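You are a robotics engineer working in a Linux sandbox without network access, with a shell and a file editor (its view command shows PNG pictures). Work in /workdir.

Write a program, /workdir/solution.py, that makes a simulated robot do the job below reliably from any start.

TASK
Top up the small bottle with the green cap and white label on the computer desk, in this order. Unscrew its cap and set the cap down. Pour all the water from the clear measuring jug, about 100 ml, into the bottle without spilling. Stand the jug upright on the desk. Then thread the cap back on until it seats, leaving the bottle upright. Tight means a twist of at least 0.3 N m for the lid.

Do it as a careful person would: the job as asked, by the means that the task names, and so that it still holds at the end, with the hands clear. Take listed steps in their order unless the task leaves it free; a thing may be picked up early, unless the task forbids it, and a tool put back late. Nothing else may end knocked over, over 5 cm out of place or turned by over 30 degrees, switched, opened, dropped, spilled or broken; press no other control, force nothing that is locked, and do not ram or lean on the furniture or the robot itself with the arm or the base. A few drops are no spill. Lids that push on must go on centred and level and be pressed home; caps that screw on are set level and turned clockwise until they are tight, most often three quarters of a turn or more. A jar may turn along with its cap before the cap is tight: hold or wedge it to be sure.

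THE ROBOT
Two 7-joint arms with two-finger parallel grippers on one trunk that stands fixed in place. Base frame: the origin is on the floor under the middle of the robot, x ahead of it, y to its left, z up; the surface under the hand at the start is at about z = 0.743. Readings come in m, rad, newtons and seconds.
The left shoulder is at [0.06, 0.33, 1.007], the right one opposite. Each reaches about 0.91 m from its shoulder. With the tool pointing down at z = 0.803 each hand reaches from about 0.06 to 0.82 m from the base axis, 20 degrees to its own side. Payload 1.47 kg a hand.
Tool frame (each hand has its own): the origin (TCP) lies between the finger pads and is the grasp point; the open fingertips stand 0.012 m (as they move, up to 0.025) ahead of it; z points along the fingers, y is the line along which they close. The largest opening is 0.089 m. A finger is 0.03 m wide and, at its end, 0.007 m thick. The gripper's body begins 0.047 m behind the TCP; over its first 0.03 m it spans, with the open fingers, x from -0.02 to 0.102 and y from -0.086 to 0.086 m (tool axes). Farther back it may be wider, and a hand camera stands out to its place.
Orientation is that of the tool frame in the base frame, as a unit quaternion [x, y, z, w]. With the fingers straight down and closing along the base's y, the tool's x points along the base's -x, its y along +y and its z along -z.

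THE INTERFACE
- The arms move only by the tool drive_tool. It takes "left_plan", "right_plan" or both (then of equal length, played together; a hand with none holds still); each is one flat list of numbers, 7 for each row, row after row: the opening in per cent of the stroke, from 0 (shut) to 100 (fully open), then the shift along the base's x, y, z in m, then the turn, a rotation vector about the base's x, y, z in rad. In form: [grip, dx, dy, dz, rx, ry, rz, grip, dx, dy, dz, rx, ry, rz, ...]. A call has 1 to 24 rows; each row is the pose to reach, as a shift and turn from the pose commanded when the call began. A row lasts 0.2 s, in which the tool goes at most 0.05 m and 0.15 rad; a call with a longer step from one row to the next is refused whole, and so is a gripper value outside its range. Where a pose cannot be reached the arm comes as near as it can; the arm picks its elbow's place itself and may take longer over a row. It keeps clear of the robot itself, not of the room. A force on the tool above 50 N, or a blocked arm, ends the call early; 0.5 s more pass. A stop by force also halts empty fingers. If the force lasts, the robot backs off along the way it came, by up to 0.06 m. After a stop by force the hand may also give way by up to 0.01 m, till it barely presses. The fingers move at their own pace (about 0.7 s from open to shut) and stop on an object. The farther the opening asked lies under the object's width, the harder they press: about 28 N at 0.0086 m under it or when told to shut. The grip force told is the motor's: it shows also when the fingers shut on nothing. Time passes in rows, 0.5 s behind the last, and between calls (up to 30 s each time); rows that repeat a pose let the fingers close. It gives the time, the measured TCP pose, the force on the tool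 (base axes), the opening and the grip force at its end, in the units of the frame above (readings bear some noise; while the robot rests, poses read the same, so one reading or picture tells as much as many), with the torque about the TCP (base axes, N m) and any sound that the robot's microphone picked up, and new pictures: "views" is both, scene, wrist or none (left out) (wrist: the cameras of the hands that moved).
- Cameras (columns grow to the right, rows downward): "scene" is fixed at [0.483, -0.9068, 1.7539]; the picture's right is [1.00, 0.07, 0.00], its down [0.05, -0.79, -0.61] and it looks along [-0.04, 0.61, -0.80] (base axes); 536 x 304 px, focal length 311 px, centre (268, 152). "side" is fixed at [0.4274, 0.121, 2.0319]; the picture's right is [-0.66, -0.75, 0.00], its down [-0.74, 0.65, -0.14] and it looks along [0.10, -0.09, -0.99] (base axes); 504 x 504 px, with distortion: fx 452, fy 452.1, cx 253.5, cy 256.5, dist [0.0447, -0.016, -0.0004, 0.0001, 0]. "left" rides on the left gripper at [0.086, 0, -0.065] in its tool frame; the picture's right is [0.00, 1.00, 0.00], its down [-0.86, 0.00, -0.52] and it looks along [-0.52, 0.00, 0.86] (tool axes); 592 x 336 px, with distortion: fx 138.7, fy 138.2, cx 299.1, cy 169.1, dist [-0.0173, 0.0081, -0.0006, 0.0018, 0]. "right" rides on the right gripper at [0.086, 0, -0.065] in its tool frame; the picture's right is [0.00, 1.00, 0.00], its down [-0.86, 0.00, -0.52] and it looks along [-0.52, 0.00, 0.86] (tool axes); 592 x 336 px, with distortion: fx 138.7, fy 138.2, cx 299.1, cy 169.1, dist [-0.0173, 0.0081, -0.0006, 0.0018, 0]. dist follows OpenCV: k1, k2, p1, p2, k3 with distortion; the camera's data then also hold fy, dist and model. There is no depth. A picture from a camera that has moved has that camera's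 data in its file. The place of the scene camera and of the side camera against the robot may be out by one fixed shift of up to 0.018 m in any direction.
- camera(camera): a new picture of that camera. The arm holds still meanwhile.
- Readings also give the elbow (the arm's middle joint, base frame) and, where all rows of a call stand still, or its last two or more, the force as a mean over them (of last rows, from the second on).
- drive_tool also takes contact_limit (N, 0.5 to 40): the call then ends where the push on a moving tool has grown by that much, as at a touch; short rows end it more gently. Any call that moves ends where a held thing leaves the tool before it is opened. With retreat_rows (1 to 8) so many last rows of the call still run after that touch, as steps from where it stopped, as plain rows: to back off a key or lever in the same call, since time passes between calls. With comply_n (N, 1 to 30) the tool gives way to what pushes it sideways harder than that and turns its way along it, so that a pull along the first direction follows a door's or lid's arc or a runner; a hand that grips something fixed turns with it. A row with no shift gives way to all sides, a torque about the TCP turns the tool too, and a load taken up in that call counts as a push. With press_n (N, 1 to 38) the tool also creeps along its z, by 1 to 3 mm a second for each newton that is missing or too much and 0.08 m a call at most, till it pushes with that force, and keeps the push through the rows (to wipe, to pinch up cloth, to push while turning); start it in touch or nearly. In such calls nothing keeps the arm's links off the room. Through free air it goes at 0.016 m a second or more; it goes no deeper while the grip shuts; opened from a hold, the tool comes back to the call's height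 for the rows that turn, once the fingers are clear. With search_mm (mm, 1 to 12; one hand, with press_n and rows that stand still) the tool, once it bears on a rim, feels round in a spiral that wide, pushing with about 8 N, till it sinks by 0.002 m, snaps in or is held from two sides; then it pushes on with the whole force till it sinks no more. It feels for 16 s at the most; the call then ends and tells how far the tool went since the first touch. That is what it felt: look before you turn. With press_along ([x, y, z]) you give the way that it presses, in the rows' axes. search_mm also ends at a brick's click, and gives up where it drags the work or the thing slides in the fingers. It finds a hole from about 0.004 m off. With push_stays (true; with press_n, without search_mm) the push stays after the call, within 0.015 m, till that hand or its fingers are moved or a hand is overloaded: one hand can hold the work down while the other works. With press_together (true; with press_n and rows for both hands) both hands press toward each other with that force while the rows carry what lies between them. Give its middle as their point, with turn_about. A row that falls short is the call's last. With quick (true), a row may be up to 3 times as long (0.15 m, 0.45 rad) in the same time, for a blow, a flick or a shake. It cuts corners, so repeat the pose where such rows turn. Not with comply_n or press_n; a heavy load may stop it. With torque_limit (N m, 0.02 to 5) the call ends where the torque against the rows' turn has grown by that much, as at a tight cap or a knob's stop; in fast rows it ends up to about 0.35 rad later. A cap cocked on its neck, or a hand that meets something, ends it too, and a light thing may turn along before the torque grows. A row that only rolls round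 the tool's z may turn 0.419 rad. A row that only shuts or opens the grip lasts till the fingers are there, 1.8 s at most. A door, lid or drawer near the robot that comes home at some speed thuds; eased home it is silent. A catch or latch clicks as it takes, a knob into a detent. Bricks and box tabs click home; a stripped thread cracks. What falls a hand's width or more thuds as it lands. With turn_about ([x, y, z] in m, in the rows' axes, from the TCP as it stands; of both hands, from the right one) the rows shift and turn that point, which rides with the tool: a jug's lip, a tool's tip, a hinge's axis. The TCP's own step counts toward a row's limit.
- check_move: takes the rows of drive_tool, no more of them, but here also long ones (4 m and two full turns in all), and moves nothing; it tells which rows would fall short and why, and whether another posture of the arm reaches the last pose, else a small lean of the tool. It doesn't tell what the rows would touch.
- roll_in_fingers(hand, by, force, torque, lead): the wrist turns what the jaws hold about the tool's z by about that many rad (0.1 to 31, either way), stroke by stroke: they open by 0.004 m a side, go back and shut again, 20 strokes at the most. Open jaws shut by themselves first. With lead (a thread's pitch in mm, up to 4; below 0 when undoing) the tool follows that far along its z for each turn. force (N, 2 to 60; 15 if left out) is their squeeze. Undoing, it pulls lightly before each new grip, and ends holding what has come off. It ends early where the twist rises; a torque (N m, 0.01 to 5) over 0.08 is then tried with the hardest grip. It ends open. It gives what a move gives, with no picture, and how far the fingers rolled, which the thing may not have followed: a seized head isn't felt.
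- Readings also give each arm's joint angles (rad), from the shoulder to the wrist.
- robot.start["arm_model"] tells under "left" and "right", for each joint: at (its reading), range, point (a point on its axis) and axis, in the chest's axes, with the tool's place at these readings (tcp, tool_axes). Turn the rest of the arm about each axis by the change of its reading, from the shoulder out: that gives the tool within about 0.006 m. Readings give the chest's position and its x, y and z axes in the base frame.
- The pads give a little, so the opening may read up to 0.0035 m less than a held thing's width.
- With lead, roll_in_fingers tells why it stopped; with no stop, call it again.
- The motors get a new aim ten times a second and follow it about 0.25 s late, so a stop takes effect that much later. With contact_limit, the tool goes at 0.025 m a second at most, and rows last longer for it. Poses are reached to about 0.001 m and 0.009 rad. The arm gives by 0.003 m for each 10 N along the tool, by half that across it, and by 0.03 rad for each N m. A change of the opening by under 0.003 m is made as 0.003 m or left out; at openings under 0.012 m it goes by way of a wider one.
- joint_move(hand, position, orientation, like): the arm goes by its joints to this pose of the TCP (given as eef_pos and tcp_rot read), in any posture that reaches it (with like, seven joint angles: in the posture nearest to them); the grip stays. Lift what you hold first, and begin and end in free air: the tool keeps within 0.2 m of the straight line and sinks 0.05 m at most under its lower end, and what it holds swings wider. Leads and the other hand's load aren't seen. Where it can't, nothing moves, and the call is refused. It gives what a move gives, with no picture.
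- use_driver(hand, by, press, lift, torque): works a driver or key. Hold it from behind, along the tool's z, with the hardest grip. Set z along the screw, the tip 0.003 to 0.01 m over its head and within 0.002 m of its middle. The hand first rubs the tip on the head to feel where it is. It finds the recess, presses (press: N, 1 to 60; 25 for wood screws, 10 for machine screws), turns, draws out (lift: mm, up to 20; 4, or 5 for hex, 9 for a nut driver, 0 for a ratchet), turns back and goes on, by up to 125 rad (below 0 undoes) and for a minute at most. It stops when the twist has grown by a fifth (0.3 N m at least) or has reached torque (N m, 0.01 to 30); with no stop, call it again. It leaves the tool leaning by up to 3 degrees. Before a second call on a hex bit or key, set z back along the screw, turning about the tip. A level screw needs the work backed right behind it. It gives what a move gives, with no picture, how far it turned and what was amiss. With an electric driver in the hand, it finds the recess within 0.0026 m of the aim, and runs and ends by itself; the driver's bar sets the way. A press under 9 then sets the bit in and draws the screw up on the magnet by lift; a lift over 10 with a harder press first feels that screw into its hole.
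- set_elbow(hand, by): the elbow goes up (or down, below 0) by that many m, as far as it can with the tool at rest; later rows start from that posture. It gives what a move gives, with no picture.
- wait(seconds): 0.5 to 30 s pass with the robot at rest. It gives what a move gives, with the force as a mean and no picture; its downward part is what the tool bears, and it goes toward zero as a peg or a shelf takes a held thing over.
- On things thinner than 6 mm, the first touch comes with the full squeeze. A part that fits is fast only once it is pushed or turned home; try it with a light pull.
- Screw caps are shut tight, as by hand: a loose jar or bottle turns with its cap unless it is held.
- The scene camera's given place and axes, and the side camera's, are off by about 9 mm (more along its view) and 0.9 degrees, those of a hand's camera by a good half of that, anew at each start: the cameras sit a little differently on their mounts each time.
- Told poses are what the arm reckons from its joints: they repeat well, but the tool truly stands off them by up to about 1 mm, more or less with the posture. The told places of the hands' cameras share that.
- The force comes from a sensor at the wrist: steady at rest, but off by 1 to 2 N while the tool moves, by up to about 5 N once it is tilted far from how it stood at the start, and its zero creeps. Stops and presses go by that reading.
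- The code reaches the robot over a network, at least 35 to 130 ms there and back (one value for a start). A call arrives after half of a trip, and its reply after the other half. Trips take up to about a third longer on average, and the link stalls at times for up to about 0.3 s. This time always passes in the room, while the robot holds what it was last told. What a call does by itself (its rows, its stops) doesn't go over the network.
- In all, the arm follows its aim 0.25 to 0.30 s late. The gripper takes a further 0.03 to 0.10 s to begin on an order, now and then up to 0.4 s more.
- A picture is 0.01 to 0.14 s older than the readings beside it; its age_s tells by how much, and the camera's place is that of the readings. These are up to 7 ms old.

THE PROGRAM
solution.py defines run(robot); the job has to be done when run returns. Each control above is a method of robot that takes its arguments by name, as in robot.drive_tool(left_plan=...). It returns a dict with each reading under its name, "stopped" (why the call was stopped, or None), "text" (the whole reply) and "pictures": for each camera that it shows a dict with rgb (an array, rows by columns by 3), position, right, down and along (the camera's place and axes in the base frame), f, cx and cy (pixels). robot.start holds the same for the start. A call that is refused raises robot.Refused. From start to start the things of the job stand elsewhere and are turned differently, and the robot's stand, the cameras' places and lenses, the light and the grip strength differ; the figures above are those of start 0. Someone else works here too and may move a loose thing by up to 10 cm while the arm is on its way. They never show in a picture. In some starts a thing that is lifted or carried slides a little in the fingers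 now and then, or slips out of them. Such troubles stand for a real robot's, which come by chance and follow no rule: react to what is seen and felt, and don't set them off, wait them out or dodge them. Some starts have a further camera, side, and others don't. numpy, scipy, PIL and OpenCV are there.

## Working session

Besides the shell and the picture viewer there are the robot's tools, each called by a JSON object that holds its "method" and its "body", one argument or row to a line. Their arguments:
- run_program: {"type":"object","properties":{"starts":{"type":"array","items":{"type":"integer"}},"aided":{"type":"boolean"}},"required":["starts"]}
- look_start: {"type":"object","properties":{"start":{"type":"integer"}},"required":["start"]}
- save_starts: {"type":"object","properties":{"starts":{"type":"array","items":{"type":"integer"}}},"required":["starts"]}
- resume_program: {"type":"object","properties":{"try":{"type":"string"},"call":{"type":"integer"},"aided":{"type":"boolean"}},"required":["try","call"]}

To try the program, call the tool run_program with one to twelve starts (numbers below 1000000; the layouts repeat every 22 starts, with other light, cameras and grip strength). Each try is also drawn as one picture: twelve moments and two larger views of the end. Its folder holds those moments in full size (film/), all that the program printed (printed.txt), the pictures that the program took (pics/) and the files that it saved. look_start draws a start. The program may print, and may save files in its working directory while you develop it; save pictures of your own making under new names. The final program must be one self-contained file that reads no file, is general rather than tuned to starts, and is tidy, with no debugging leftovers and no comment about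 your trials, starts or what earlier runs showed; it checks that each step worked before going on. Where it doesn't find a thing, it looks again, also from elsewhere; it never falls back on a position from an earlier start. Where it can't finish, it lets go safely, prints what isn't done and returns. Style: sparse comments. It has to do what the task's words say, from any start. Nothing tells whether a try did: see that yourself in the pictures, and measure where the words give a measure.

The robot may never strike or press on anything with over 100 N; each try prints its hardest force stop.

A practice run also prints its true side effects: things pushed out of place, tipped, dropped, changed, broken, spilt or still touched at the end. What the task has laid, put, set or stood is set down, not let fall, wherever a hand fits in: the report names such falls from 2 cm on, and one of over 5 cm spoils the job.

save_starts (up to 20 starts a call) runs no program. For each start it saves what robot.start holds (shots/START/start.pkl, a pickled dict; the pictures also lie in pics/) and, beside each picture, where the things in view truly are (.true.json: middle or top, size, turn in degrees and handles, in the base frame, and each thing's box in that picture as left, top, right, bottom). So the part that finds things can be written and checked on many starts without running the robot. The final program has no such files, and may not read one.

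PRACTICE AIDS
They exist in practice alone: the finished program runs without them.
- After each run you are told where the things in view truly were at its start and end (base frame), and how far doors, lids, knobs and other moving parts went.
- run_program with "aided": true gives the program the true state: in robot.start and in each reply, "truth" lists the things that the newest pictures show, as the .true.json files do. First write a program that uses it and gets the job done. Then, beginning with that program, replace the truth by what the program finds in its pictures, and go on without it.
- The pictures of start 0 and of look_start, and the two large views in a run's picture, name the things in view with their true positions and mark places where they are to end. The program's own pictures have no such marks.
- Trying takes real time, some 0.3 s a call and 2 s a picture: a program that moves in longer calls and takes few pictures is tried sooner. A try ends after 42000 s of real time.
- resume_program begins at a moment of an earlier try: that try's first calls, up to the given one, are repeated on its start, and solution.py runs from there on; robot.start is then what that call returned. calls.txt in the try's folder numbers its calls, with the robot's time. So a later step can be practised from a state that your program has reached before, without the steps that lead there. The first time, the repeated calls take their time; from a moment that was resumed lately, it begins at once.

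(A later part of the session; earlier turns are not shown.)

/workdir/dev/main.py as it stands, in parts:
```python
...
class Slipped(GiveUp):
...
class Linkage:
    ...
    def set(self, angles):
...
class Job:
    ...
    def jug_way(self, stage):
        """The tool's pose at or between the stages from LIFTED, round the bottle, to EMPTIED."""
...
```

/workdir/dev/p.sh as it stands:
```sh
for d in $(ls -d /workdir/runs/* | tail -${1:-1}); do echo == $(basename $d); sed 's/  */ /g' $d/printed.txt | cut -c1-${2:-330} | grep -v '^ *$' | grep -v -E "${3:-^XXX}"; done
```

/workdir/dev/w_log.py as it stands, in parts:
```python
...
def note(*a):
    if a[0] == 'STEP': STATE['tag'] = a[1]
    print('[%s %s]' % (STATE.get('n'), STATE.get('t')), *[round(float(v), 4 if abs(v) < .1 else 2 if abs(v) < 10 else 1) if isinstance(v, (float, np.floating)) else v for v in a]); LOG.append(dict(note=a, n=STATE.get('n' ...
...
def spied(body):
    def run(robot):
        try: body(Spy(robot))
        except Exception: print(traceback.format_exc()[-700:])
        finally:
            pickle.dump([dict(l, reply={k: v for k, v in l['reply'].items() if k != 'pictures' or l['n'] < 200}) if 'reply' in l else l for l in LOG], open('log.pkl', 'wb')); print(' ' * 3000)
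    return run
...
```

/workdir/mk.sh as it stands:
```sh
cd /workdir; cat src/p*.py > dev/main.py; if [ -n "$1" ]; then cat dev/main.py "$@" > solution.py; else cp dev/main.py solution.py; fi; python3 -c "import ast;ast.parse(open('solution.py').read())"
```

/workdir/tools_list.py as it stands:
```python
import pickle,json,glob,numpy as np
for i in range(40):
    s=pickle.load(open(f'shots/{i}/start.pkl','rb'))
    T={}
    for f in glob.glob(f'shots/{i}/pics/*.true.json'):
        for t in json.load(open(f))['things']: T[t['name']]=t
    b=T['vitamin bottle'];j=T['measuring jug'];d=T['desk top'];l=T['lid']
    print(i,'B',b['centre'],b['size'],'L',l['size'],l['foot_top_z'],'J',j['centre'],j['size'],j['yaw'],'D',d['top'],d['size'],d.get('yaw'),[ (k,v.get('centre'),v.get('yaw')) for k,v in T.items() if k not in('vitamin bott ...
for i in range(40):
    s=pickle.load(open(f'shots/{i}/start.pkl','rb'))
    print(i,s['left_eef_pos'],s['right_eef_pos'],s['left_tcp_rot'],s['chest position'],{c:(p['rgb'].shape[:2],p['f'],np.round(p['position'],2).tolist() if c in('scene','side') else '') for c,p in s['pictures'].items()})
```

```bash
cd /workdir
cat > dev/w_drop.py <<'EOF'

_run = run
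def body(robot):
    rng = np.random.default_rng(int(robot.start['pictures']['left']['rgb'].sum()))
    done = set()
    old = Job.carry
    def carry(self, poses, **k):
        tag = STATE['tag']
        if tag not in done:
            if tag not in STATE: STATE[tag] = rng.uniform(1.0, 1.7) if rng.random() < .7 else rng.uniform(.3, 1)
            p, a = self.jug_way(STATE[tag])
            d = [np.linalg.norm(q[0] - p) + .1 * np.linalg.norm(q[1] - a) for q in poses]
            if min(d) < .022:
                i = int(np.argmin(d)); done.add(tag)
                old(self, poses[:i + 1], **k); note('EMU drop', tag, STATE[tag])
                self.robot.drive_tool(left_plan=[62., 0, 0, 0, 0, 0, 0] * 3 + ([0., 0, 0, 0, 0, 0, 0] * 2))
                poses = poses[i:i + 2]
                old(self, poses, **k)
                note('EMU still held'); raise Slipped('emu')
        return old(self, poses, **k)
    Job.carry = carry
    old_find = Job.find_jug
    def find(self, afresh=False):
        try: old_find(self, afresh)
        finally:
            t = STATE['truth']['measuring jug']; note('TRUE', t['centre'], t['yaw'], t['tilt'])
    Job.find_jug = find
    _run(robot)
run = spied(body)
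EOF
sh mk.sh dev/w_log.py dev/w_drop.py; python3 -c "import solution"; python3 tools_list.py 2>/dev/null | head -24 | cut -c1-200
```

```text
0 B [0.419, -0.005, 0.804] [0.062, 0.062, 0.123] L [0.046, 0.046, 0.02] [0.849, 0.869] J [0.485, 0.133, 0.815] [0.173, 0.12, 0.145] 12.0 D [0.67, -0.14, 0.743] [0.58, 0.98] 0.0 [('power bank', [0.52, 
1 B [0.569, -0.161, 0.804] [0.062, 0.062, 0.123] L [0.046, 0.046, 0.02] [0.849, 0.869] J [0.479, 0.047, 0.815] [0.173, 0.12, 0.145] 98.0 D [0.72, -0.19, 0.743] [0.58, 0.98] 0.0 [('laptop lid', [0.535,
2 B [0.408, -0.005, 0.804] [0.062, 0.062, 0.123] L [0.046, 0.046, 0.02] [0.849, 0.869] J [0.406, 0.13, 0.815] [0.173, 0.12, 0.145] 180.0 D [0.62, -0.09, 0.743] [0.58, 0.98] 0.0 [('power bank', [0.47, 
3 B [0.45, -0.071, 0.804] [0.062, 0.062, 0.123] L [0.046, 0.046, 0.02] [0.849, 0.869] J [0.45, 0.113, 0.815] [0.173, 0.12, 0.145] 147.0 D [0.67, -0.14, 0.743] [0.58, 0.98] 0.0 [('power bank', [0.52, 0
4 B [0.471, -0.034, 0.804] [0.062, 0.062, 0.123] L [0.046, 0.046, 0.02] [0.849, 0.869] J [0.493, 0.145, 0.815] [0.173, 0.12, 0.145] 104.0 D [0.67, -0.09, 0.743] [0.58, 0.98] 0.0 []
5 B [0.488, -0.039, 0.804] [0.062, 0.062, 0.123] L [0.046, 0.046, 0.02] [0.849, 0.869] J [0.488, 0.139, 0.815] [0.173, 0.12, 0.145] 74.0 D [0.67, -0.09, 0.743] [0.58, 0.98] 0.0 [('laptop lid', [0.485,
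6 B [0.505, -0.011, 0.804] [0.062, 0.062, 0.123] L [0.046, 0.046, 0.02] [0.849, 0.869] J [0.438, 0.156, 0.815] [0.173, 0.12, 0.145] 113.0 D [0.67, -0.09, 0.743] [0.58, 0.98] 0.0 [('laptop lid', [0.485
7 B [0.486, -0.048, 0.804] [0.062, 0.062, 0.123] L [0.046, 0.046, 0.02] [0.849, 0.869] J [0.473, 0.1, 0.815] [0.173, 0.12, 0.145] -145.0 D [0.67, -0.14, 0.743] [0.58, 0.98] 0.0 []
8 B [0.403, 0.017, 0.804] [0.062, 0.062, 0.123] L [0.046, 0.046, 0.02] [0.849, 0.869] J [0.453, 0.144, 0.815] [0.173, 0.12, 0.145] -7.0 D [0.67, -0.09, 0.743] [0.58, 0.98] 0.0 []
9 B [0.405, -0.02, 0.804] [0.062, 0.062, 0.123] L [0.046, 0.046, 0.02] [0.849, 0.869] J [0.392, 0.124, 0.815] [0.173, 0.12, 0.145] 3.0 D [0.62, -0.09, 0.743] [0.58, 0.98] 0.0 []
10 B [0.465, -0.054, 0.804] [0.062, 0.062, 0.123] L [0.046, 0.046, 0.02] [0.849, 0.869] J [0.461, 0.117, 0.815] [0.173, 0.12, 0.145] 12.0 D [0.67, -0.09, 0.743] [0.58, 0.98] 0.0 [('laptop lid', [0.485
11 B [0.416, -0.074, 0.804] [0.062, 0.062, 0.123] L [0.046, 0.046, 0.02] [0.849, 0.869] J [0.469, 0.119, 0.815] [0.173, 0.12, 0.145] -173.0 D [0.67, -0.14, 0.743] [0.58, 0.98] 0.0 [('laptop lid', [0.4
12 B [0.482, -0.124, 0.804] [0.062, 0.062, 0.123] L [0.046, 0.046, 0.02] [0.849, 0.869] J [0.548, 0.071, 0.815] [0.173, 0.12, 0.145] 124.0 D [0.72, -0.14, 0.743] [0.58, 0.98] 0.0 [('laptop lid', [0.53
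13 B [0.413, -0.051, 0.804] [0.062, 0.062, 0.123] L [0.046, 0.046, 0.02] [0.849, 0.869] J [0.489, 0.103, 0.815] [0.173, 0.12, 0.145] 24.0 D [0.67, -0.14, 0.743] [0.58, 0.98] 0.0 [('laptop lid', [0.485
14 B [0.423, -0.038, 0.804] [0.062, 0.062, 0.123] L [0.046, 0.046, 0.02] [0.849, 0.869] J [0.497, 0.12, 0.815] [0.173, 0.12, 0.145] -22.0 D [0.67, -0.14, 0.743] [0.58, 0.98] 0.0 [('laptop lid', [0.485
15 B [0.506, 0.027, 0.804] [0.062, 0.062, 0.123] L [0.046, 0.046, 0.02] [0.849, 0.869] J [0.37, 0.052, 0.815] [0.173, 0.12, 0.145] -93.0 D [0.62, -0.09, 0.743] [0.58, 0.98] 0.0 [('power bank', [0.47, 
16 B [0.432, -0.04, 0.804] [0.062, 0.062, 0.123] L [0.046, 0.046, 0.02] [0.849, 0.869] J [0.464, 0.093, 0.815] [0.173, 0.12, 0.145] -177.0 D [0.67, -0.14, 0.743] [0.58, 0.98] 0.0 []
17 B [0.446, -0.057, 0.804] [0.062, 0.062, 0.123] L [0.046, 0.046, 0.02] [0.849, 0.869] J [0.431, 0.156, 0.815] [0.173, 0.12, 0.145] 154.0 D [0.62, -0.09, 0.743] [0.58, 0.98] 0.0 [('computer space key
18 B [0.506, -0.125, 0.804] [0.062, 0.062, 0.123] L [0.046, 0.046, 0.02] [0.849, 0.869] J [0.467, 0.085, 0.815] [0.173, 0.12, 0.145] -132.0 D [0.67, -0.14, 0.743] [0.58, 0.98] 0.0 [('power bank', [0.5
19 B [0.641, -0.02, 0.804] [0.062, 0.062, 0.123] L [0.046, 0.046, 0.02] [0.849, 0.869] J [0.585, 0.129, 0.815] [0.173, 0.12, 0.145] 93.0 D [0.82, -0.09, 0.743] [0.58, 0.98] 0.0 []
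20 B [0.527, -0.041, 0.804] [0.062, 0.062, 0.123] L [0.046, 0.046, 0.02] [0.849, 0.869] J [0.522, 0.119, 0.815] [0.173, 0.12, 0.145] 47.0 D [0.72, -0.09, 0.743] [0.58, 0.98] 0.0 []
21 B [0.353, -0.03, 0.804] [0.062, 0.062, 0.123] L [0.046, 0.046, 0.02] [0.849, 0.869] J [0.424, 0.172, 0.815] [0.173, 0.12, 0.145] -2.0 D [0.62, -0.09, 0.743] [0.58, 0.98] 0.0 []
22 B [0.419, -0.005, 0.804] [0.062, 0.062, 0.123] L [0.046, 0.046, 0.02] [0.849, 0.869] J [0.485, 0.133, 0.815] [0.173, 0.12, 0.145] 12.0 D [0.67, -0.14, 0.743] [0.58, 0.98] 0.0 []
23 B [0.569, -0.161, 0.804] [0.062, 0.062, 0.123] L [0.046, 0.046, 0.02] [0.849, 0.869] J [0.479, 0.047, 0.815] [0.173, 0.12, 0.145] 98.0 D [0.72, -0.19, 0.743] [0.58, 0.98] 0.0 [('laptop lid', [0.535
```

{"method": "run_program", "body": {
  "starts": [5,6,15,17,18,19],
  "aided": true
}}

```text
start 5: the program ran to its end; ended at 291 s after 168 calls; force stops 0; side effects: water jug tipped; spilled 87 ml or g; something was spilt; picture: runs/034_start5/film.png
truly, at the start (base frame, m): vitamin bottle middle [0.488, -0.039, 0.804], turned -39.0 degrees; measuring jug middle [0.488, 0.139, 0.815], turned 74.0 degrees; desk top top [0.67, -0.09, 0.743], turned 0.0 degrees; lid middle [0.488, -0.039, 0.859], turned -39.0 degrees; laptop lid middle [0.485, -0.295, 0.761], turned to -0.0 degrees (shut 0.0, open 112.0); laptop middle [0.488, -0.295, 0.749], turned -91.0 degrees
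truly, at the end (base frame, m): vitamin bottle middle [0.487, -0.039, 0.804], turned -40.0 degrees; measuring jug middle [0.605, 0.216, 0.8], turned 1.0 degrees; desk top top [0.67, -0.09, 0.743], turned 0.0 degrees; laptop lid middle [0.485, -0.295, 0.761], turned to -0.0 degrees (shut 0.0, open 112.0); laptop middle [0.488, -0.295, 0.749], turned -91.0 degrees; computer number pad 0 key middle [0.662, -0.163, 0.76], slid to -0.0 (shut 0.0, open 0.003); display cable plug middle [0.614, -0.317, 0.75], turned -91.0 degrees; computer number pad 2 key middle [0.684, -0.183, 0.76], slid to -0.0 (shut 0.0, open 0.003); computer number pad 3 key middle [0.684, -0.204, 0.76], slid to -0.0 (shut 0.0, open 0.003); computer number pad 1 key middle [0.683, -0.162, 0.76], slid to -0.0 (shut 0.0, open 0.003); computer enter key middle [0.682, -0.095, 0.76], slid to -0.0 (shut 0.0, open 0.003); computer number pad 5 key middle [0.705, -0.183, 0.76], slid to -0.0 (shut 0.0, open 0.003); computer number pad 6 key middle [0.705, -0.204, 0.76], slid to -0.0 (shut 0.0, open 0.003); computer number pad 4 key middle [0.704, -0.162, 0.76], slid to -0.0 (shut 0.0, open 0.003); computer z key middle [0.658, 0.096, 0.76], slid to -0.0 (shut 0.0, open 0.003); computer x key middle [0.658, 0.076, 0.76], slid to -0.0 (shut 0.0, open 0.003)
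truly, parts that move: laptop lid turns from 0 (shut) to 112 (open) degrees: -0 at the start, -0 to -0 on the way, -0 at the end; computer number pad 0 key slides from 0 (shut) to 3 (open) mm: -0 at the start, -0 to -0 on the way, -0 at the end; computer number pad 3 key slides from 0 (shut) to 3 (open) mm: -0 at the start, -0 to -0 on the way, -0 at the end; computer number pad 2 key slides from 0 (shut) to 3 (open) mm: -0 at the start, -0 to -0 on the way, -0 at the end; computer number pad 1 key slides from 0 (shut) to 3 (open) mm: -0 at the start, -0 to -0 on the way, -0 at the end; computer number pad 6 key slides from 0 (shut) to 3 (open) mm: -0 at the start, -0 to -0 on the way, -0 at the end; computer number pad 5 key slides from 0 (shut) to 3 (open) mm: -0 at the start, -0 to -0 on the way, -0 at the end; computer number pad 4 key slides from 0 (shut) to 3 (open) mm: -0 at the start, -0 to -0 on the way, -0 at the end

start 6: the program ran to its end; ended at 389 s after 229 calls; force stops 0; side effects: water jug tipped; water jug was dropped, not set down; picture: runs/034_start6/film.png
truly, at the start (base frame, m): vitamin bottle middle [0.505, -0.011, 0.804], turned 162.0 degrees; measuring jug middle [0.438, 0.156, 0.815], turned 113.0 degrees; desk top top [0.67, -0.09, 0.743], turned 0.0 degrees; lid middle [0.505, -0.011, 0.859], turned 162.0 degrees; laptop lid middle [0.485, -0.295, 0.761], turned to -0.0 degrees (shut 0.0, open 112.0); laptop middle [0.488, -0.295, 0.749], turned -91.0 degrees
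truly, at the end (base frame, m): vitamin bottle middle [0.504, -0.011, 0.804], turned 163.0 degrees; measuring jug middle [0.733, 0.255, 0.8], turned 10.0 degrees; desk top top [0.67, -0.09, 0.743], turned 0.0 degrees; laptop lid middle [0.485, -0.295, 0.761], turned to -0.0 degrees (shut 0.0, open 112.0); laptop middle [0.488, -0.295, 0.749], turned -91.0 degrees; computer number pad 0 key middle [0.662, -0.162, 0.76], slid to -0.0 (shut 0.0, open 0.003); computer number pad 1 key middle [0.683, -0.162, 0.76], slid to -0.0 (shut 0.0, open 0.003); computer number pad 2 key middle [0.683, -0.183, 0.76], slid to -0.0 (shut 0.0, open 0.003); computer number pad 3 key middle [0.684, -0.204, 0.76], slid to -0.0 (shut 0.0, open 0.003); computer enter key middle [0.682, -0.095, 0.76], slid to -0.0 (shut 0.0, open 0.003); display cable plug middle [0.614, -0.317, 0.75], turned -91.0 degrees; computer number pad 4 key middle [0.704, -0.162, 0.76], slid to -0.0 (shut 0.0, open 0.003); computer number pad 5 key middle [0.704, -0.183, 0.76], slid to -0.0 (shut 0.0, open 0.003); computer l key middle [0.681, -0.057, 0.76], slid to -0.0 (shut 0.0, open 0.003); computer number pad 6 key middle [0.705, -0.204, 0.76], slid to -0.0 (shut 0.0, open 0.003); computer m key middle [0.66, -0.023, 0.76], slid to -0.0 (shut 0.0, open 0.003)
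truly, parts that move: laptop lid turns from 0 (shut) to 112 (open) degrees: -0 at the start, -0 to -0 on the way, -0 at the end; computer number pad 0 key slides from 0 (shut) to 3 (open) mm: -0 at the start, -0 to -0 on the way, -0 at the end; computer number pad 2 key slides from 0 (shut) to 3 (open) mm: -0 at the start, -0 to -0 on the way, -0 at the end; computer number pad 3 key slides from 0 (shut) to 3 (open) mm: -0 at the start, -0 to -0 on the way, -0 at the end; computer number pad 1 key slides from 0 (shut) to 3 (open) mm: -0 at the start, -0 to -0 on the way, -0 at the end; computer number pad 5 key slides from 0 (shut) to 3 (open) mm: -0 at the start, -0 to -0 on the way, -0 at the end; computer number pad 6 key slides from 0 (shut) to 3 (open) mm: -0 at the start, -0 to -0 on the way, -0 at the end; computer number pad 4 key slides from 0 (shut) to 3 (open) mm: -0 at the start, -0 to -0 on the way, -0 at the end

start 15: the program ran to its end; ended at 298 s after 170 calls; force stops 3, the hardest at 59 N; side effects: water jug tipped; spilled 63 ml or g; water jug was dropped, not set down; something was spilt; picture: runs/034_start15/film.png
truly, at the start (base frame, m): vitamin bottle middle [0.506, 0.027, 0.804], turned -56.0 degrees; measuring jug middle [0.37, 0.052, 0.815], turned -93.0 degrees; desk top top [0.62, -0.09, 0.743], turned 0.0 degrees; lid middle [0.506, 0.027, 0.859], turned -56.0 degrees; power bank middle [0.47, 0.33, 0.75], turned 70.0 degrees
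truly, at the end (base frame, m): vitamin bottle middle [0.506, 0.027, 0.804], turned -56.0 degrees; measuring jug middle [0.684, 0.253, 0.799], turned -1.0 degrees; desk top top [0.62, -0.09, 0.743], turned 0.0 degrees; computer number pad 0 key middle [0.612, -0.162, 0.76], slid to -0.0 (shut 0.0, open 0.003); computer enter key middle [0.632, -0.095, 0.76], slid to -0.0 (shut 0.0, open 0.003); computer number pad 1 key middle [0.633, -0.162, 0.76], slid to -0.0 (shut 0.0, open 0.003); computer l key middle [0.631, -0.057, 0.76], slid to -0.0 (shut 0.0, open 0.003); computer number pad 2 key middle [0.633, -0.183, 0.76], slid to -0.0 (shut 0.0, open 0.003); computer m key middle [0.609, -0.024, 0.76], slid to -0.0 (shut 0.0, open 0.003); computer keyboard middle [0.628, -0.05, 0.75], turned -89.0 degrees; computer k key middle [0.631, -0.037, 0.76], slid to -0.0 (shut 0.0, open 0.003); computer number pad 3 key middle [0.634, -0.204, 0.76], slid to -0.0 (shut 0.0, open 0.003); computer number pad 4 key middle [0.654, -0.162, 0.76], slid to -0.0 (shut 0.0, open 0.003); computer p key middle [0.652, -0.071, 0.76], slid to -0.0 (shut 0.0, open 0.003); computer n key middle [0.609, -0.004, 0.76], slid to -0.0 (shut 0.0, open 0.003); computer number pad 5 key middle [0.654, -0.183, 0.76], slid to -0.0 (shut 0.0, open 0.003)
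truly, parts that move: computer number pad 0 key slides from 0 (shut) to 3 (open) mm: -0 at the start, -0 to -0 on the way, -0 at the end; computer number pad 1 key slides from 0 (shut) to 3 (open) mm: -0 at the start, -0 to -0 on the way, -0 at the end; computer number pad 2 key slides from 0 (shut) to 3 (open) mm: -0 at the start, -0 to -0 on the way, -0 at the end; computer enter key slides from 0 (shut) to 3 (open) mm: -0 at the start, -0 to -0 on the way, -0 at the end; computer number pad 3 key slides from 0 (shut) to 3 (open) mm: -0 at the start, -0 to -0 on the way, -0 at the end; computer number pad 4 key slides from 0 (shut) to 3 (open) mm: -0 at the start, -0 to -0 on the way, -0 at the end; computer number pad 5 key slides from 0 (shut) to 3 (open) mm: -0 at the start, -0 to -0 on the way, -0 at the end; computer l key slides from 0 (shut) to 3 (open) mm: -0 at the start, -0 to -0 on the way, -0 at the end

start 17: the program ran to its end; ended at 369 s after 227 calls; force stops 0; side effects: none; picture: runs/034_start17/film.png
truly, at the start (base frame, m): vitamin bottle middle [0.446, -0.057, 0.804], turned -130.0 degrees; measuring jug middle [0.431, 0.156, 0.815], turned 154.0 degrees; desk top top [0.62, -0.09, 0.743], turned 0.0 degrees; lid middle [0.446, -0.057, 0.859], turned -130.0 degrees; computer space key middle [0.585, 0.024, 0.76], slid to -0.0 (shut 0.0, open 0.003); computer z key middle [0.607, 0.097, 0.76], slid to -0.0 (shut 0.0, open 0.003); computer x key middle [0.608, 0.077, 0.76], slid to -0.0 (shut 0.0, open 0.003); computer c key middle [0.608, 0.057, 0.76], slid to -0.0 (shut 0.0, open 0.003); computer v key middle [0.608, 0.037, 0.76], slid to -0.0 (shut 0.0, open 0.003); computer b key middle [0.609, 0.017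, 0.76], slid to -0.0 (shut 0.0, open 0.003); computer a key middle [0.628, 0.103, 0.76], slid to -0.0 (shut 0.0, open 0.003); computer s key middle [0.629, 0.083, 0.76], slid to -0.0 (shut 0.0, open 0.003); computer d key middle [0.629, 0.063, 0.76], slid to -0.0 (shut 0.0, open 0.003); computer n key middle [0.609, -0.003, 0.76], slid to -0.0 (shut 0.0, open 0.003); power bank middle [0.47, 0.33, 0.75], turned 70.0 degrees; computer f key middle [0.629, 0.043, 0.76], slid to -0.0 (shut 0.0, open 0.003)
truly, at the end (base frame, m): vitamin bottle middle [0.445, -0.057, 0.804], turned -132.0 degrees; measuring jug middle [0.523, 0.118, 0.815], turned 35.0 degrees; desk top top [0.62, -0.09, 0.743], turned 0.0 degrees; lid middle [0.445, -0.057, 0.859], turned -132.0 degrees; laptop lid middle [0.435, -0.295, 0.761], turned to -0.0 degrees (shut 0.0, open 112.0); laptop middle [0.438, -0.295, 0.749], turned -91.0 degrees; display cable plug middle [0.564, -0.317, 0.75], turned -91.0 degrees; computer number pad 0 key middle [0.612, -0.163, 0.76], slid to -0.0 (shut 0.0, open 0.003); computer number pad 3 key middle [0.634, -0.204, 0.76], slid to -0.0 (shut 0.0, open 0.003); computer number pad 2 key middle [0.633, -0.183, 0.76], slid to -0.0 (shut 0.0, open 0.003); computer number pad 1 key middle [0.633, -0.162, 0.76], slid to -0.0 (shut 0.0, open 0.003); computer number pad 6 key middle [0.655, -0.204, 0.76], slid to -0.0 (shut 0.0, open 0.003); computer number pad 5 key middle [0.654, -0.183, 0.76], slid to -0.0 (shut 0.0, open 0.003); computer number pad 4 key middle [0.654, -0.162, 0.76], slid to -0.0 (shut 0.0, open 0.003); computer enter key middle [0.632, -0.095, 0.76], slid to -0.0 (shut 0.0, open 0.003); computer number pad 9 key middle [0.676, -0.204, 0.76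], slid to -0.0 (shut 0.0, open 0.003)
truly, parts that move: computer space key slides from 0 (shut) to 3 (open) mm: -0 at the start, -0 to -0 on the way, -0 at the end; computer z key slides from 0 (shut) to 3 (open) mm: -0 at the start, -0 to -0 on the way, -0 at the end; computer x key slides from 0 (shut) to 3 (open) mm: -0 at the start, -0 to -0 on the way, -0 at the end; computer c key slides from 0 (shut) to 3 (open) mm: -0 at the start, -0 to -0 on the way, -0 at the end; computer v key slides from 0 (shut) to 3 (open) mm: -0 at the start, -0 to -0 on the way, -0 at the end; computer b key slides from 0 (shut) to 3 (open) mm: -0 at the start, -0 to -0 on the way, -0 at the end; computer a key slides from 0 (shut) to 3 (open) mm: -0 at the start, -0 to -0 on the way, -0 at the end; computer s key slides from 0 (shut) to 3 (open) mm: -0 at the start, -0 to -0 on the way, -0 at the end

start 18: the program ran to its end; ended at 430 s after 274 calls; force stops 0; side effects: none; picture: runs/034_start18/film.png
truly, at the start (base frame, m): vitamin bottle middle [0.506, -0.125, 0.804], turned 100.0 degrees; measuring jug middle [0.467, 0.085, 0.815], turned -132.0 degrees; desk top top [0.67, -0.14, 0.743], turned 0.0 degrees; lid middle [0.506, -0.125, 0.859], turned 100.0 degrees; power bank middle [0.52, 0.28, 0.75], turned 70.0 degrees
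truly, at the end (base frame, m): vitamin bottle middle [0.506, -0.125, 0.804], turned 100.0 degrees; measuring jug middle [0.462, 0.114, 0.815], turned 61.0 degrees; desk top top [0.67, -0.14, 0.743], turned 0.0 degrees; laptop lid middle [0.485, -0.345, 0.761], turned to -0.0 degrees (shut 0.0, open 112.0); lid middle [0.506, -0.125, 0.859], turned 83.0 degrees; laptop middle [0.488, -0.345, 0.749], turned -91.0 degrees; display cable plug middle [0.614, -0.367, 0.75], turned -91.0 degrees; computer number pad 0 key middle [0.662, -0.212, 0.76], slid to -0.0 (shut 0.0, open 0.003); computer number pad 3 key middle [0.684, -0.254, 0.76], slid to -0.0 (shut 0.0, open 0.003); computer number pad 2 key middle [0.683, -0.233, 0.76], slid to -0.0 (shut 0.0, open 0.003); computer number pad 1 key middle [0.683, -0.212, 0.76], slid to -0.0 (shut 0.0, open 0.003); computer number pad 6 key middle [0.705, -0.254, 0.76], slid to -0.0 (shut 0.0, open 0.003); computer number pad 5 key middle [0.704, -0.233, 0.76], slid to -0.0 (shut 0.0, open 0.003); computer number pad 4 key middle [0.704, -0.212, 0.76], slid to -0.0 (shut 0.0, open 0.003); computer enter key middle [0.682, -0.145, 0.76], slid to -0.0 (shut 0.0, open 0.003); computer number pad 9 key middle [0.726, -0.253, 0.76], slid to -0.0 (shut 0.0, open 0.003)
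truly, parts that move: laptop lid turns from 0 (shut) to 112 (open) degrees: -0 at the start, -0 to -0 on the way, -0 at the end; computer number pad 0 key slides from 0 (shut) to 3 (open) mm: -0 at the start, -0 to -0 on the way, -0 at the end; computer number pad 3 key slides from 0 (shut) to 3 (open) mm: -0 at the start, -0 to -0 on the way, -0 at the end; computer number pad 2 key slides from 0 (shut) to 3 (open) mm: -0 at the start, -0 to -0 on the way, -0 at the end; computer number pad 1 key slides from 0 (shut) to 3 (open) mm: -0 at the start, -0 to -0 on the way, -0 at the end; computer number pad 6 key slides from 0 (shut) to 3 (open) mm: -0 at the start, -0 to -0 on the way, -0 at the end; computer number pad 5 key slides from 0 (shut) to 3 (open) mm: -0 at the start, -0 to -0 on the way, -0 at the end; computer number pad 4 key slides from 0 (shut) to 3 (open) mm: -0 at the start, -0 to -0 on the way, -0 at the end

start 19: the program ran to its end; ended at 170 s after 104 calls; force stops 0; side effects: none; picture: runs/034_start19/film.png
truly, at the start (base frame, m): vitamin bottle middle [0.641, -0.02, 0.804], turned 18.0 degrees; measuring jug middle [0.585, 0.129, 0.815], turned 93.0 degrees; desk top top [0.82, -0.09, 0.743], turned 0.0 degrees; lid middle [0.641, -0.02, 0.859], turned 18.0 degrees
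truly, at the end (base frame, m): vitamin bottle middle [0.641, -0.02, 0.804], turned 17.0 degrees; measuring jug middle [0.73, 0.122, 0.827], turned 28.0 degrees; desk top top [0.82, -0.09, 0.743], turned 0.0 degrees; laptop lid middle [0.635, -0.295, 0.761], turned to -0.0 degrees (shut 0.0, open 112.0); laptop middle [0.638, -0.295, 0.749], turned -91.0 degrees; computer number pad 0 key middle [0.812, -0.162, 0.76], slid to -0.0 (shut 0.0, open 0.003); computer number pad 1 key middle [0.833, -0.162, 0.76], slid to -0.0 (shut 0.0, open 0.003); computer number pad 2 key middle [0.833, -0.183, 0.76], slid to -0.0 (shut 0.0, open 0.003); computer number pad 3 key middle [0.834, -0.204, 0.76], slid to -0.0 (shut 0.0, open 0.003); display cable plug middle [0.764, -0.317, 0.75], turned -91.0 degrees; computer enter key middle [0.832, -0.095, 0.76], slid to -0.0 (shut 0.0, open 0.003); lid middle [0.707, 0.181, 0.753], turned -54.0 degrees; computer number pad 4 key middle [0.854, -0.162, 0.76], slid to -0.0 (shut 0.0, open 0.003); computer number pad 5 key middle [0.854, -0.183, 0.76], slid to -0.0 (shut 0.0, open 0.003); computer number pad 6 key middle [0.855, -0.204, 0.76], slid to -0.0 (shut 0.0, open 0.003); computer l key middle [0.831, -0.057, 0.76], slid to -0.0 (shut 0.0, open 0.003)
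truly, parts that move: laptop lid turns from 0 (shut) to 112 (open) degrees: -0 at the start, -0 to -0 on the way, -0 at the end; computer number pad 0 key slides from 0 (shut) to 3 (open) mm: -0 at the start, -0 to -0 on the way, -0 at the end; computer number pad 3 key slides from 0 (shut) to 3 (open) mm: -0 at the start, -0 to -0 on the way, -0 at the end; computer number pad 2 key slides from 0 (shut) to 3 (open) mm: -0 at the start, -0 to -0 on the way, -0 at the end; computer number pad 1 key slides from 0 (shut) to 3 (open) mm: -0 at the start, -0 to -0 on the way, -0 at the end; computer number pad 6 key slides from 0 (shut) to 3 (open) mm: -0 at the start, -0 to -0 on the way, -0 at the end; computer number pad 5 key slides from 0 (shut) to 3 (open) mm: -0 at the start, -0 to -0 on the way, -0 at the end; computer number pad 4 key slides from 0 (shut) to 3 (open) mm: -0 at the start, -0 to -0 on the way, -0 at the end
```

```bash
cd /workdir; sh dev/p.sh 6 150 'marks|swing|twist|carry|held|screw |jug near|mount|spot|cross|touch|seat|search|cap \[|STEP (find|hold|unscrew|set)'
```

```text
== 034_start15
[32 39.3] jug [0.371 0.067 0.743] 268.0 0.71
[32 39.3] TRUE [0.37, 0.052, 0.815] -93.0 0
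[57 96.5] STEP pour the water
[80 131.9] EMU drop pour the water 1.66
[81 134.2] !! drive_tool ['heard: click, click']
[82 135.3] SLIP jug
[98 156.2] jug [0.492 0.162 0.743] 353.2 0.19
[98 156.2] leaning jug [0.437 0.174 0.767] 217.9 [26.323 -3.11 0. ] 0.29
[102 166.6] jug [0.656 0.215 0.743] 168.0 0.22
[102 166.6] leaning jug [0.626 0.219 0.765] 228.2 [ 14.468 -15.99 0. ] 0.33
[106 176.7] jug [0.748 0.225 0.743] 271.5 0.25
[106 176.7] leaning jug [0.747 0.209 0.77 ] 229.6 [ 22.985 -14.381 0. ] 0.46
[110 186.5] jug [0.643 0.107 0.743] 195.6 0.28
[110 186.5] leaning jug [0.594 0.07 0.763] 217.1 [ 11.589 -10.692 0. ] 0.35
[122 204.1] jug [0.665 0.249 0.743] 137.1 0.22
[122 204.1] leaning jug [0.658 0.209 0.764] 257.3 [25.877 4.481 0. ] 0.34
[126 214.2] jug [0.493 0.156 0.743] 2.21 0.18
[126 214.2] leaning jug [0.448 0.095 0.762] 282.0 [16.625 13.612 0. ] 0.34
[128 221.5] !! drive_tool ['stops so far: 1, the hardest at 55 N', 'stopped in row 1 (left hand): the force on the tool passed its limit at 55 N (the 
[130 224.9] !! drive_tool ['stops so far: 1, the hardest at 55 N']
[131 225.9] !! drive_tool ['stops so far: 2, the hardest at 56 N', 'stopped in row 1 (left hand): the force on the tool passed its limit at 56 N (the 
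[132 225.9] jug [0.531 0.394 0.743] 174.6 0.18
[132 225.9] leaning jug [0.551 0.33 0.771] 76.6 [ 15.405 -24.424 0. ] 0.31
[133 232.3] !! drive_tool ['stops so far: 2, the hardest at 56 N']
[135 235.7] !! drive_tool ['stops so far: 2, the hardest at 56 N']
[136 235.7] jug [0.643 0.107 0.743] 208.6 0.29
[136 235.7] leaning jug [0.596 0.071 0.763] 141.8 [ 19.503 -13.912 0. ] 0.32
[137 239.8] !! drive_tool ['stops so far: 2, the hardest at 56 N']
[138 240.7] !! drive_tool ['stops so far: 2, the hardest at 56 N']
[139 242.6] !! drive_tool ['stops so far: 2, the hardest at 56 N']
[141 244.2] !! drive_tool ['stops so far: 2, the hardest at 56 N']
[143 246.1] !! drive_tool ['stops so far: 2, the hardest at 56 N']
[145 249.6] !! drive_tool ['stops so far: 2, the hardest at 56 N']
[147 253.1] !! drive_tool ['stops so far: 2, the hardest at 56 N']
[148 253.1] jug [0.664 0.251 0.743] 16.7 0.2
[148 253.1] leaning jug [0.665 0.204 0.772] 215.8 [ 24.801 -20.515 0. ] 0.36
[149 259.2] !! drive_tool ['stops so far: 2, the hardest at 56 N']
[151 262.6] !! drive_tool ['stops so far: 2, the hardest at 56 N']
[152 262.6] jug [0.467 0.123 0.743] 255.1 0.18
[152 262.6] leaning jug [0.496 0.097 0.758] 346.6 [24.435 -1.289 0. ] 0.31
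[153 268.9] !! drive_tool ['stops so far: 2, the hardest at 56 N']
[154 270.3] !! drive_tool ['stops so far: 3, the hardest at 56 N', 'stopped in row 1 (left hand): the arm was blocked (hand on something outside); the
[156 273.7] !! drive_tool ['stops so far: 3, the hardest at 56 N']
[157 274.8] !! drive_tool ['stops so far: 4, the hardest at 59 N', 'stopped in row 1 (left hand): the force on the tool passed its limit at 59 N (the 
[158 274.8] jug [0.545 0.363 0.743] 269.5 0.21
[158 274.8] leaning jug [0.518 0.341 0.761] 291.2 [16.464 -7.12 0. ] 0.3
[159 281.1] !! drive_tool ['stops so far: 4, the hardest at 59 N']
[161 284.6] !! drive_tool ['stops so far: 4, the hardest at 59 N']
[162 284.6] jug [0.638 0.107 0.743] 196.7 0.35
[162 284.6] leaning jug [0.595 0.069 0.762] 218.2 [ 9.765 -10.624 0. ] 0.34
[162 284.6] TRUE [0.684, 0.253, 0.799] -1.0 78
[163 290.0] !! drive_tool ['stops so far: 4, the hardest at 59 N']
[164 290.9] !! drive_tool ['stops so far: 4, the hardest at 59 N']
[165 291.7] !! drive_tool ['stops so far: 4, the hardest at 59 N']
[166 292.5] !! drive_tool ['stops so far: 4, the hardest at 59 N']
[167 293.7] !! drive_tool ['stops so far: 4, the hardest at 59 N']
[168 295.0] !! drive_tool ['stops so far: 4, the hardest at 59 N']
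[169 296.8] !! drive_tool ['stops so far: 4, the hardest at 59 N']
[170 298.0] !! drive_tool ['stops so far: 4, the hardest at 59 N']
== 034_start17
[32 40.0] jug [0.443 0.149 0.743] 153.7 0.75
[32 40.0] TRUE [0.431, 0.156, 0.815] 154.0 0
[60 104.8] STEP pour the water
[78 131.8] EMU drop pour the water 0.77
[80 135.1] SLIP jug
[94 153.0] jug [0.516 0.17 0.743] 37.3 0.82
[94 153.0] TRUE [0.529, 0.179, 0.815] 37.0 0
[119 195.1] poured 43.8
[119 195.1] STEP stand the emptied jug on the desk
[126 206.9] EMU drop stand the emptied jug on the desk 0.48
[128 210.3] SLIP jug
[146 232.4] jug [0.346 0.023 0.743] 92.5 0.22
[146 232.4] leaning jug [0.371 0.056 0.757] 270.2 [15.758 -8.196 0. ] 0.31
[151 243.5] jug [0.511 0.109 0.743] 34.9 0.86
[151 243.5] TRUE [0.524, 0.119, 0.815] 34.0 0
[177 278.6] weights 2.76 1.55
[180 281.0] stood [-1.3 -1.15 0. ] 0.83
[180 281.0] room 0.0133 0.0133 [0. 0. 0.] 350.0 1.0
[186 288.2] stood [-0.3 -0.15 0. ] 0.8
[186 288.2] room 0.0133 0.0133 [0. 0. 0.] 350.0 1.0
== 034_start18
[30 37.9] jug [0.476 0.095 0.743] 228.4 0.68
[30 37.9] TRUE [0.467, 0.085, 0.815] -132.0 0
[56 99.8] STEP pour the water
[75 132.0] EMU drop pour the water 1.28
[76 135.2] !! drive_tool ['heard: click']
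[77 136.3] SLIP jug
[95 159.5] jug [0.571 0.025 0.743] 234.6 0.29
[95 159.5] leaning jug [0.602 0.033 0.757] 11.6 [ 0.431 -15.578 0. ] 0.89
[95 159.5] TRUE [0.595, 0.036, 0.829] 12.0 15
[121 207.6] poured 48.0
[121 207.6] STEP stand the emptied jug on the desk
[127 219.8] EMU drop stand the emptied jug on the desk 0.81
[129 223.0] SLIP jug
[145 242.8] jug [0.548 0.065 0.743] 60.7 0.89
[145 242.8] TRUE [0.556, 0.078, 0.815] 60.0 0
[168 271.9] weights 2.94 1.21
[171 274.3] stood [ 0.5 -0.35 0. ] 0.84
[171 274.3] room -0.0247 0.0063 [-0.08 0. 0. ] 305.0 1.0
[197 308.8] weights 2.94 2.03
[200 311.2] stood [-1.15 -1.95 0. ] 0.67
[204 315.0] room -0.0003 0.0088 [-0.015 0.037 0. ] 365.0 1.0
[229 348.8] weights 2.94 1.47
[232 351.2] stood [1.5 0.5 0. ] 0.65
== 034_start19
[30 40.5] jug [0.586 0.113 0.743] 92.5 0.78
[30 40.5] TRUE [0.585, 0.129, 0.815] 93.0 0
[55 100.6] STEP pour the water
[70 122.0] EMU drop pour the water 1.01
[72 125.2] SLIP jug
[89 148.1] jug [0.74 0.124 0.743] 265.3 0.22
[89 148.1] leaning jug [0.71 0.135 0.756] 29.0 [16.112 5.008 0. ] 0.81
[89 148.1] TRUE [0.73, 0.122, 0.827] 28.0 16
[91 155.0] !! set_elbow ['left hand out of reach, approached as far as the arm can: row 1']
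[93 156.9] !! drive_tool ['left hand out of reach, approached as far as the arm can: row 1 (row 1: the arm is stretched; short by 0.008 m and 0.105 ra
[95 159.3] !! set_elbow ['left hand out of reach, approached as far as the arm can: row 1']
== 034_start5
[31 39.0] jug [0.483 0.124 0.743] 74.2 0.75
[31 39.0] TRUE [0.488, 0.139, 0.815] 74.0 0
[57 98.0] STEP pour the water
[76 123.7] EMU drop pour the water 1.2
[78 127.2] SLIP jug
[95 148.3] jug [0.593 0.181 0.743] 330.5 0.22
[95 148.3] leaning jug [0.589 0.168 0.771] 263.3 [28.246 -5.999 0. ] 0.33
[99 158.5] jug [0.699 0.223 0.743] 49.6 0.27
[99 158.5] leaning jug [0.627 0.16 0.762] 71.1 [22.034 -3.877 0. ] 0.29
[103 168.9] jug [0.7 0.265 0.743] 34.0 0.24
[103 168.9] leaning jug [0.682 0.275 0.768] 191.1 [26.694 2.762 0. ] 0.36
[108 180.1] jug [0.597 0.073 0.743] 214.9 0.28
[108 180.1] leaning jug [0.564 0.075 0.764] 208.5 [ 16.395 -18.349 0. ] 0.36
[120 197.7] jug [0.589 0.179 0.743] 331.2 0.25
[120 197.7] leaning jug [0.566 0.153 0.761] 65.9 [ 13.681 -15.393 0. ] 0.29
[124 207.9] jug [0.532 0.225 0.743] 269.3 0.24
[124 207.9] leaning jug [0.501 0.29 0.758] 199.3 [ 9.046 -24.551 0. ] 0.32
[130 219.9] jug [0.378 0.084 0.743] 266.8 0.2
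[130 219.9] leaning jug [0.399 0.111 0.767] 213.8 [ 21.832 -13.7 0. ] 0.32
[134 229.8] jug [0.597 0.073 0.743] 214.0 0.27
[134 229.8] leaning jug [0.568 0.069 0.762] 208.5 [ 13.783 -19.878 0. ] 0.31
[147 247.9] jug [0.59 0.18 0.743] 330.9 0.23
[147 247.9] leaning jug [0.555 0.188 0.772] 170.2 [-23.157 -19.167 0. ] 0.3
[151 257.7] jug [0.53 0.254 0.743] 204.9 0.2
[151 257.7] leaning jug [0.512 0.279 0.767] 201.1 [ -0.755 -25.087 0. ] 0.33
[157 269.7] jug [0.375 0.078 0.743] 213.7 0.21
[157 269.7] leaning jug [0.397 0.047 0.766] 248.5 [ 21.479 -11.936 0. ] 0.36
[161 279.5] jug [0.598 0.073 0.743] 214.9 0.28
[161 279.5] leaning jug [0.569 0.071 0.763] 207.4 [ 14.71 -20.197 0. ] 0.32
[161 279.5] TRUE [0.605, 0.216, 0.8] 1.0 81
== 034_start6
[32 39.0] jug [0.443 0.143 0.743] 113.2 0.76
[32 39.0] TRUE [0.438, 0.156, 0.815] 113.0 0
[57 97.5] STEP pour the water
[73 118.6] EMU drop pour the water 1.02
[75 121.6] SLIP jug
[91 142.5] jug [0.598 0.188 0.743] 20.7 0.3
[91 142.5] leaning jug [0.614 0.174 0.753] 330.2 [-9.178 -7.37 0. ] 0.6
[91 142.5] TRUE [0.613, 0.19, 0.822] 16.0 10
[111 174.4] jug [0.596 0.197 0.743] 79.3 0.34
[111 174.4] leaning jug [0.603 0.171 0.753] 16.2 [-10.675 -3.39 0. ] 0.78
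[111 174.4] TRUE [0.613, 0.19, 0.822] 16.0 10
[137 221.5] poured 48.7
[137 221.5] STEP stand the emptied jug on the desk
[143 230.7] EMU drop stand the emptied jug on the desk 1.65
[144 232.9] !! drive_tool ['heard: click, click, click, click']
[145 234.7] SLIP jug
[162 257.1] jug [0.723 0.251 0.743] 141.5 0.25
[162 257.1] leaning jug [0.714 0.2 0.764] 257.5 [ 18.265 -18.357 0. ] 0.42
[167 268.6] jug [0.549 0.091 0.743] 349.7 0.1
[167 268.6] leaning jug [0.51 0.067 0.77 ] 241.2 [27.332 6.554 0. ] 0.45
[171 278.9] jug [0.623 0.097 0.743] 226.2 0.24
[171 278.9] leaning jug [0.58 0.073 0.774] 188.9 [ 5.548 -17.454 0. ] 0.41
[186 299.3] jug [0.587 0.089 0.743] 252.5 0.24
[186 299.3] leaning jug [0.517 0.061 0.761] 43.1 [25.052 -2.18 0. ] 0.39
[190 309.4] jug [0.683 0.23 0.743] 356.0 0.22
[190 309.4] leaning jug [0.646 0.176 0.764] 76.3 [ 20.236 -16.262 0. ] 0.39
[194 319.2] jug [0.657 0.318 0.743] 2.15 0.21
[194 319.2] leaning jug [0.726 0.358 0.763] 165.5 [ 6.395 26.483 0. ] 0.32
[198 329.2] jug [0.622 0.089 0.743] 222.1 0.26
[198 329.2] leaning jug [0.568 0.06 0.762] 258.0 [16.114 -1.504 0. ] 0.36
[210 346.3] jug [0.572 0.092 0.743] 326.7 0.19
[210 346.3] leaning jug [0.503 0.053 0.759] 258.5 [15.032 6.704 0. ] 0.39
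[214 356.2] jug [0.682 0.229 0.743] 10.2 0.21
[214 356.2] leaning jug [0.654 0.176 0.77 ] 72.4 [ 18.324 -19.355 0. ] 0.4
[218 366.2] jug [0.654 0.324 0.743] 136.5 0.2
[218 366.2] leaning jug [0.622 0.301 0.76 ] 356.3 [ 6.18 -23.818 0. ] 0.27
[222 376.3] jug [0.613 0.098 0.743] 218.2 0.25
[222 376.3] leaning jug [0.593 0.053 0.769] 184.3 [ -1.611 -21.445 0. ] 0.37
[222 376.3] TRUE [0.733, 0.255, 0.8] 10.0 78
```

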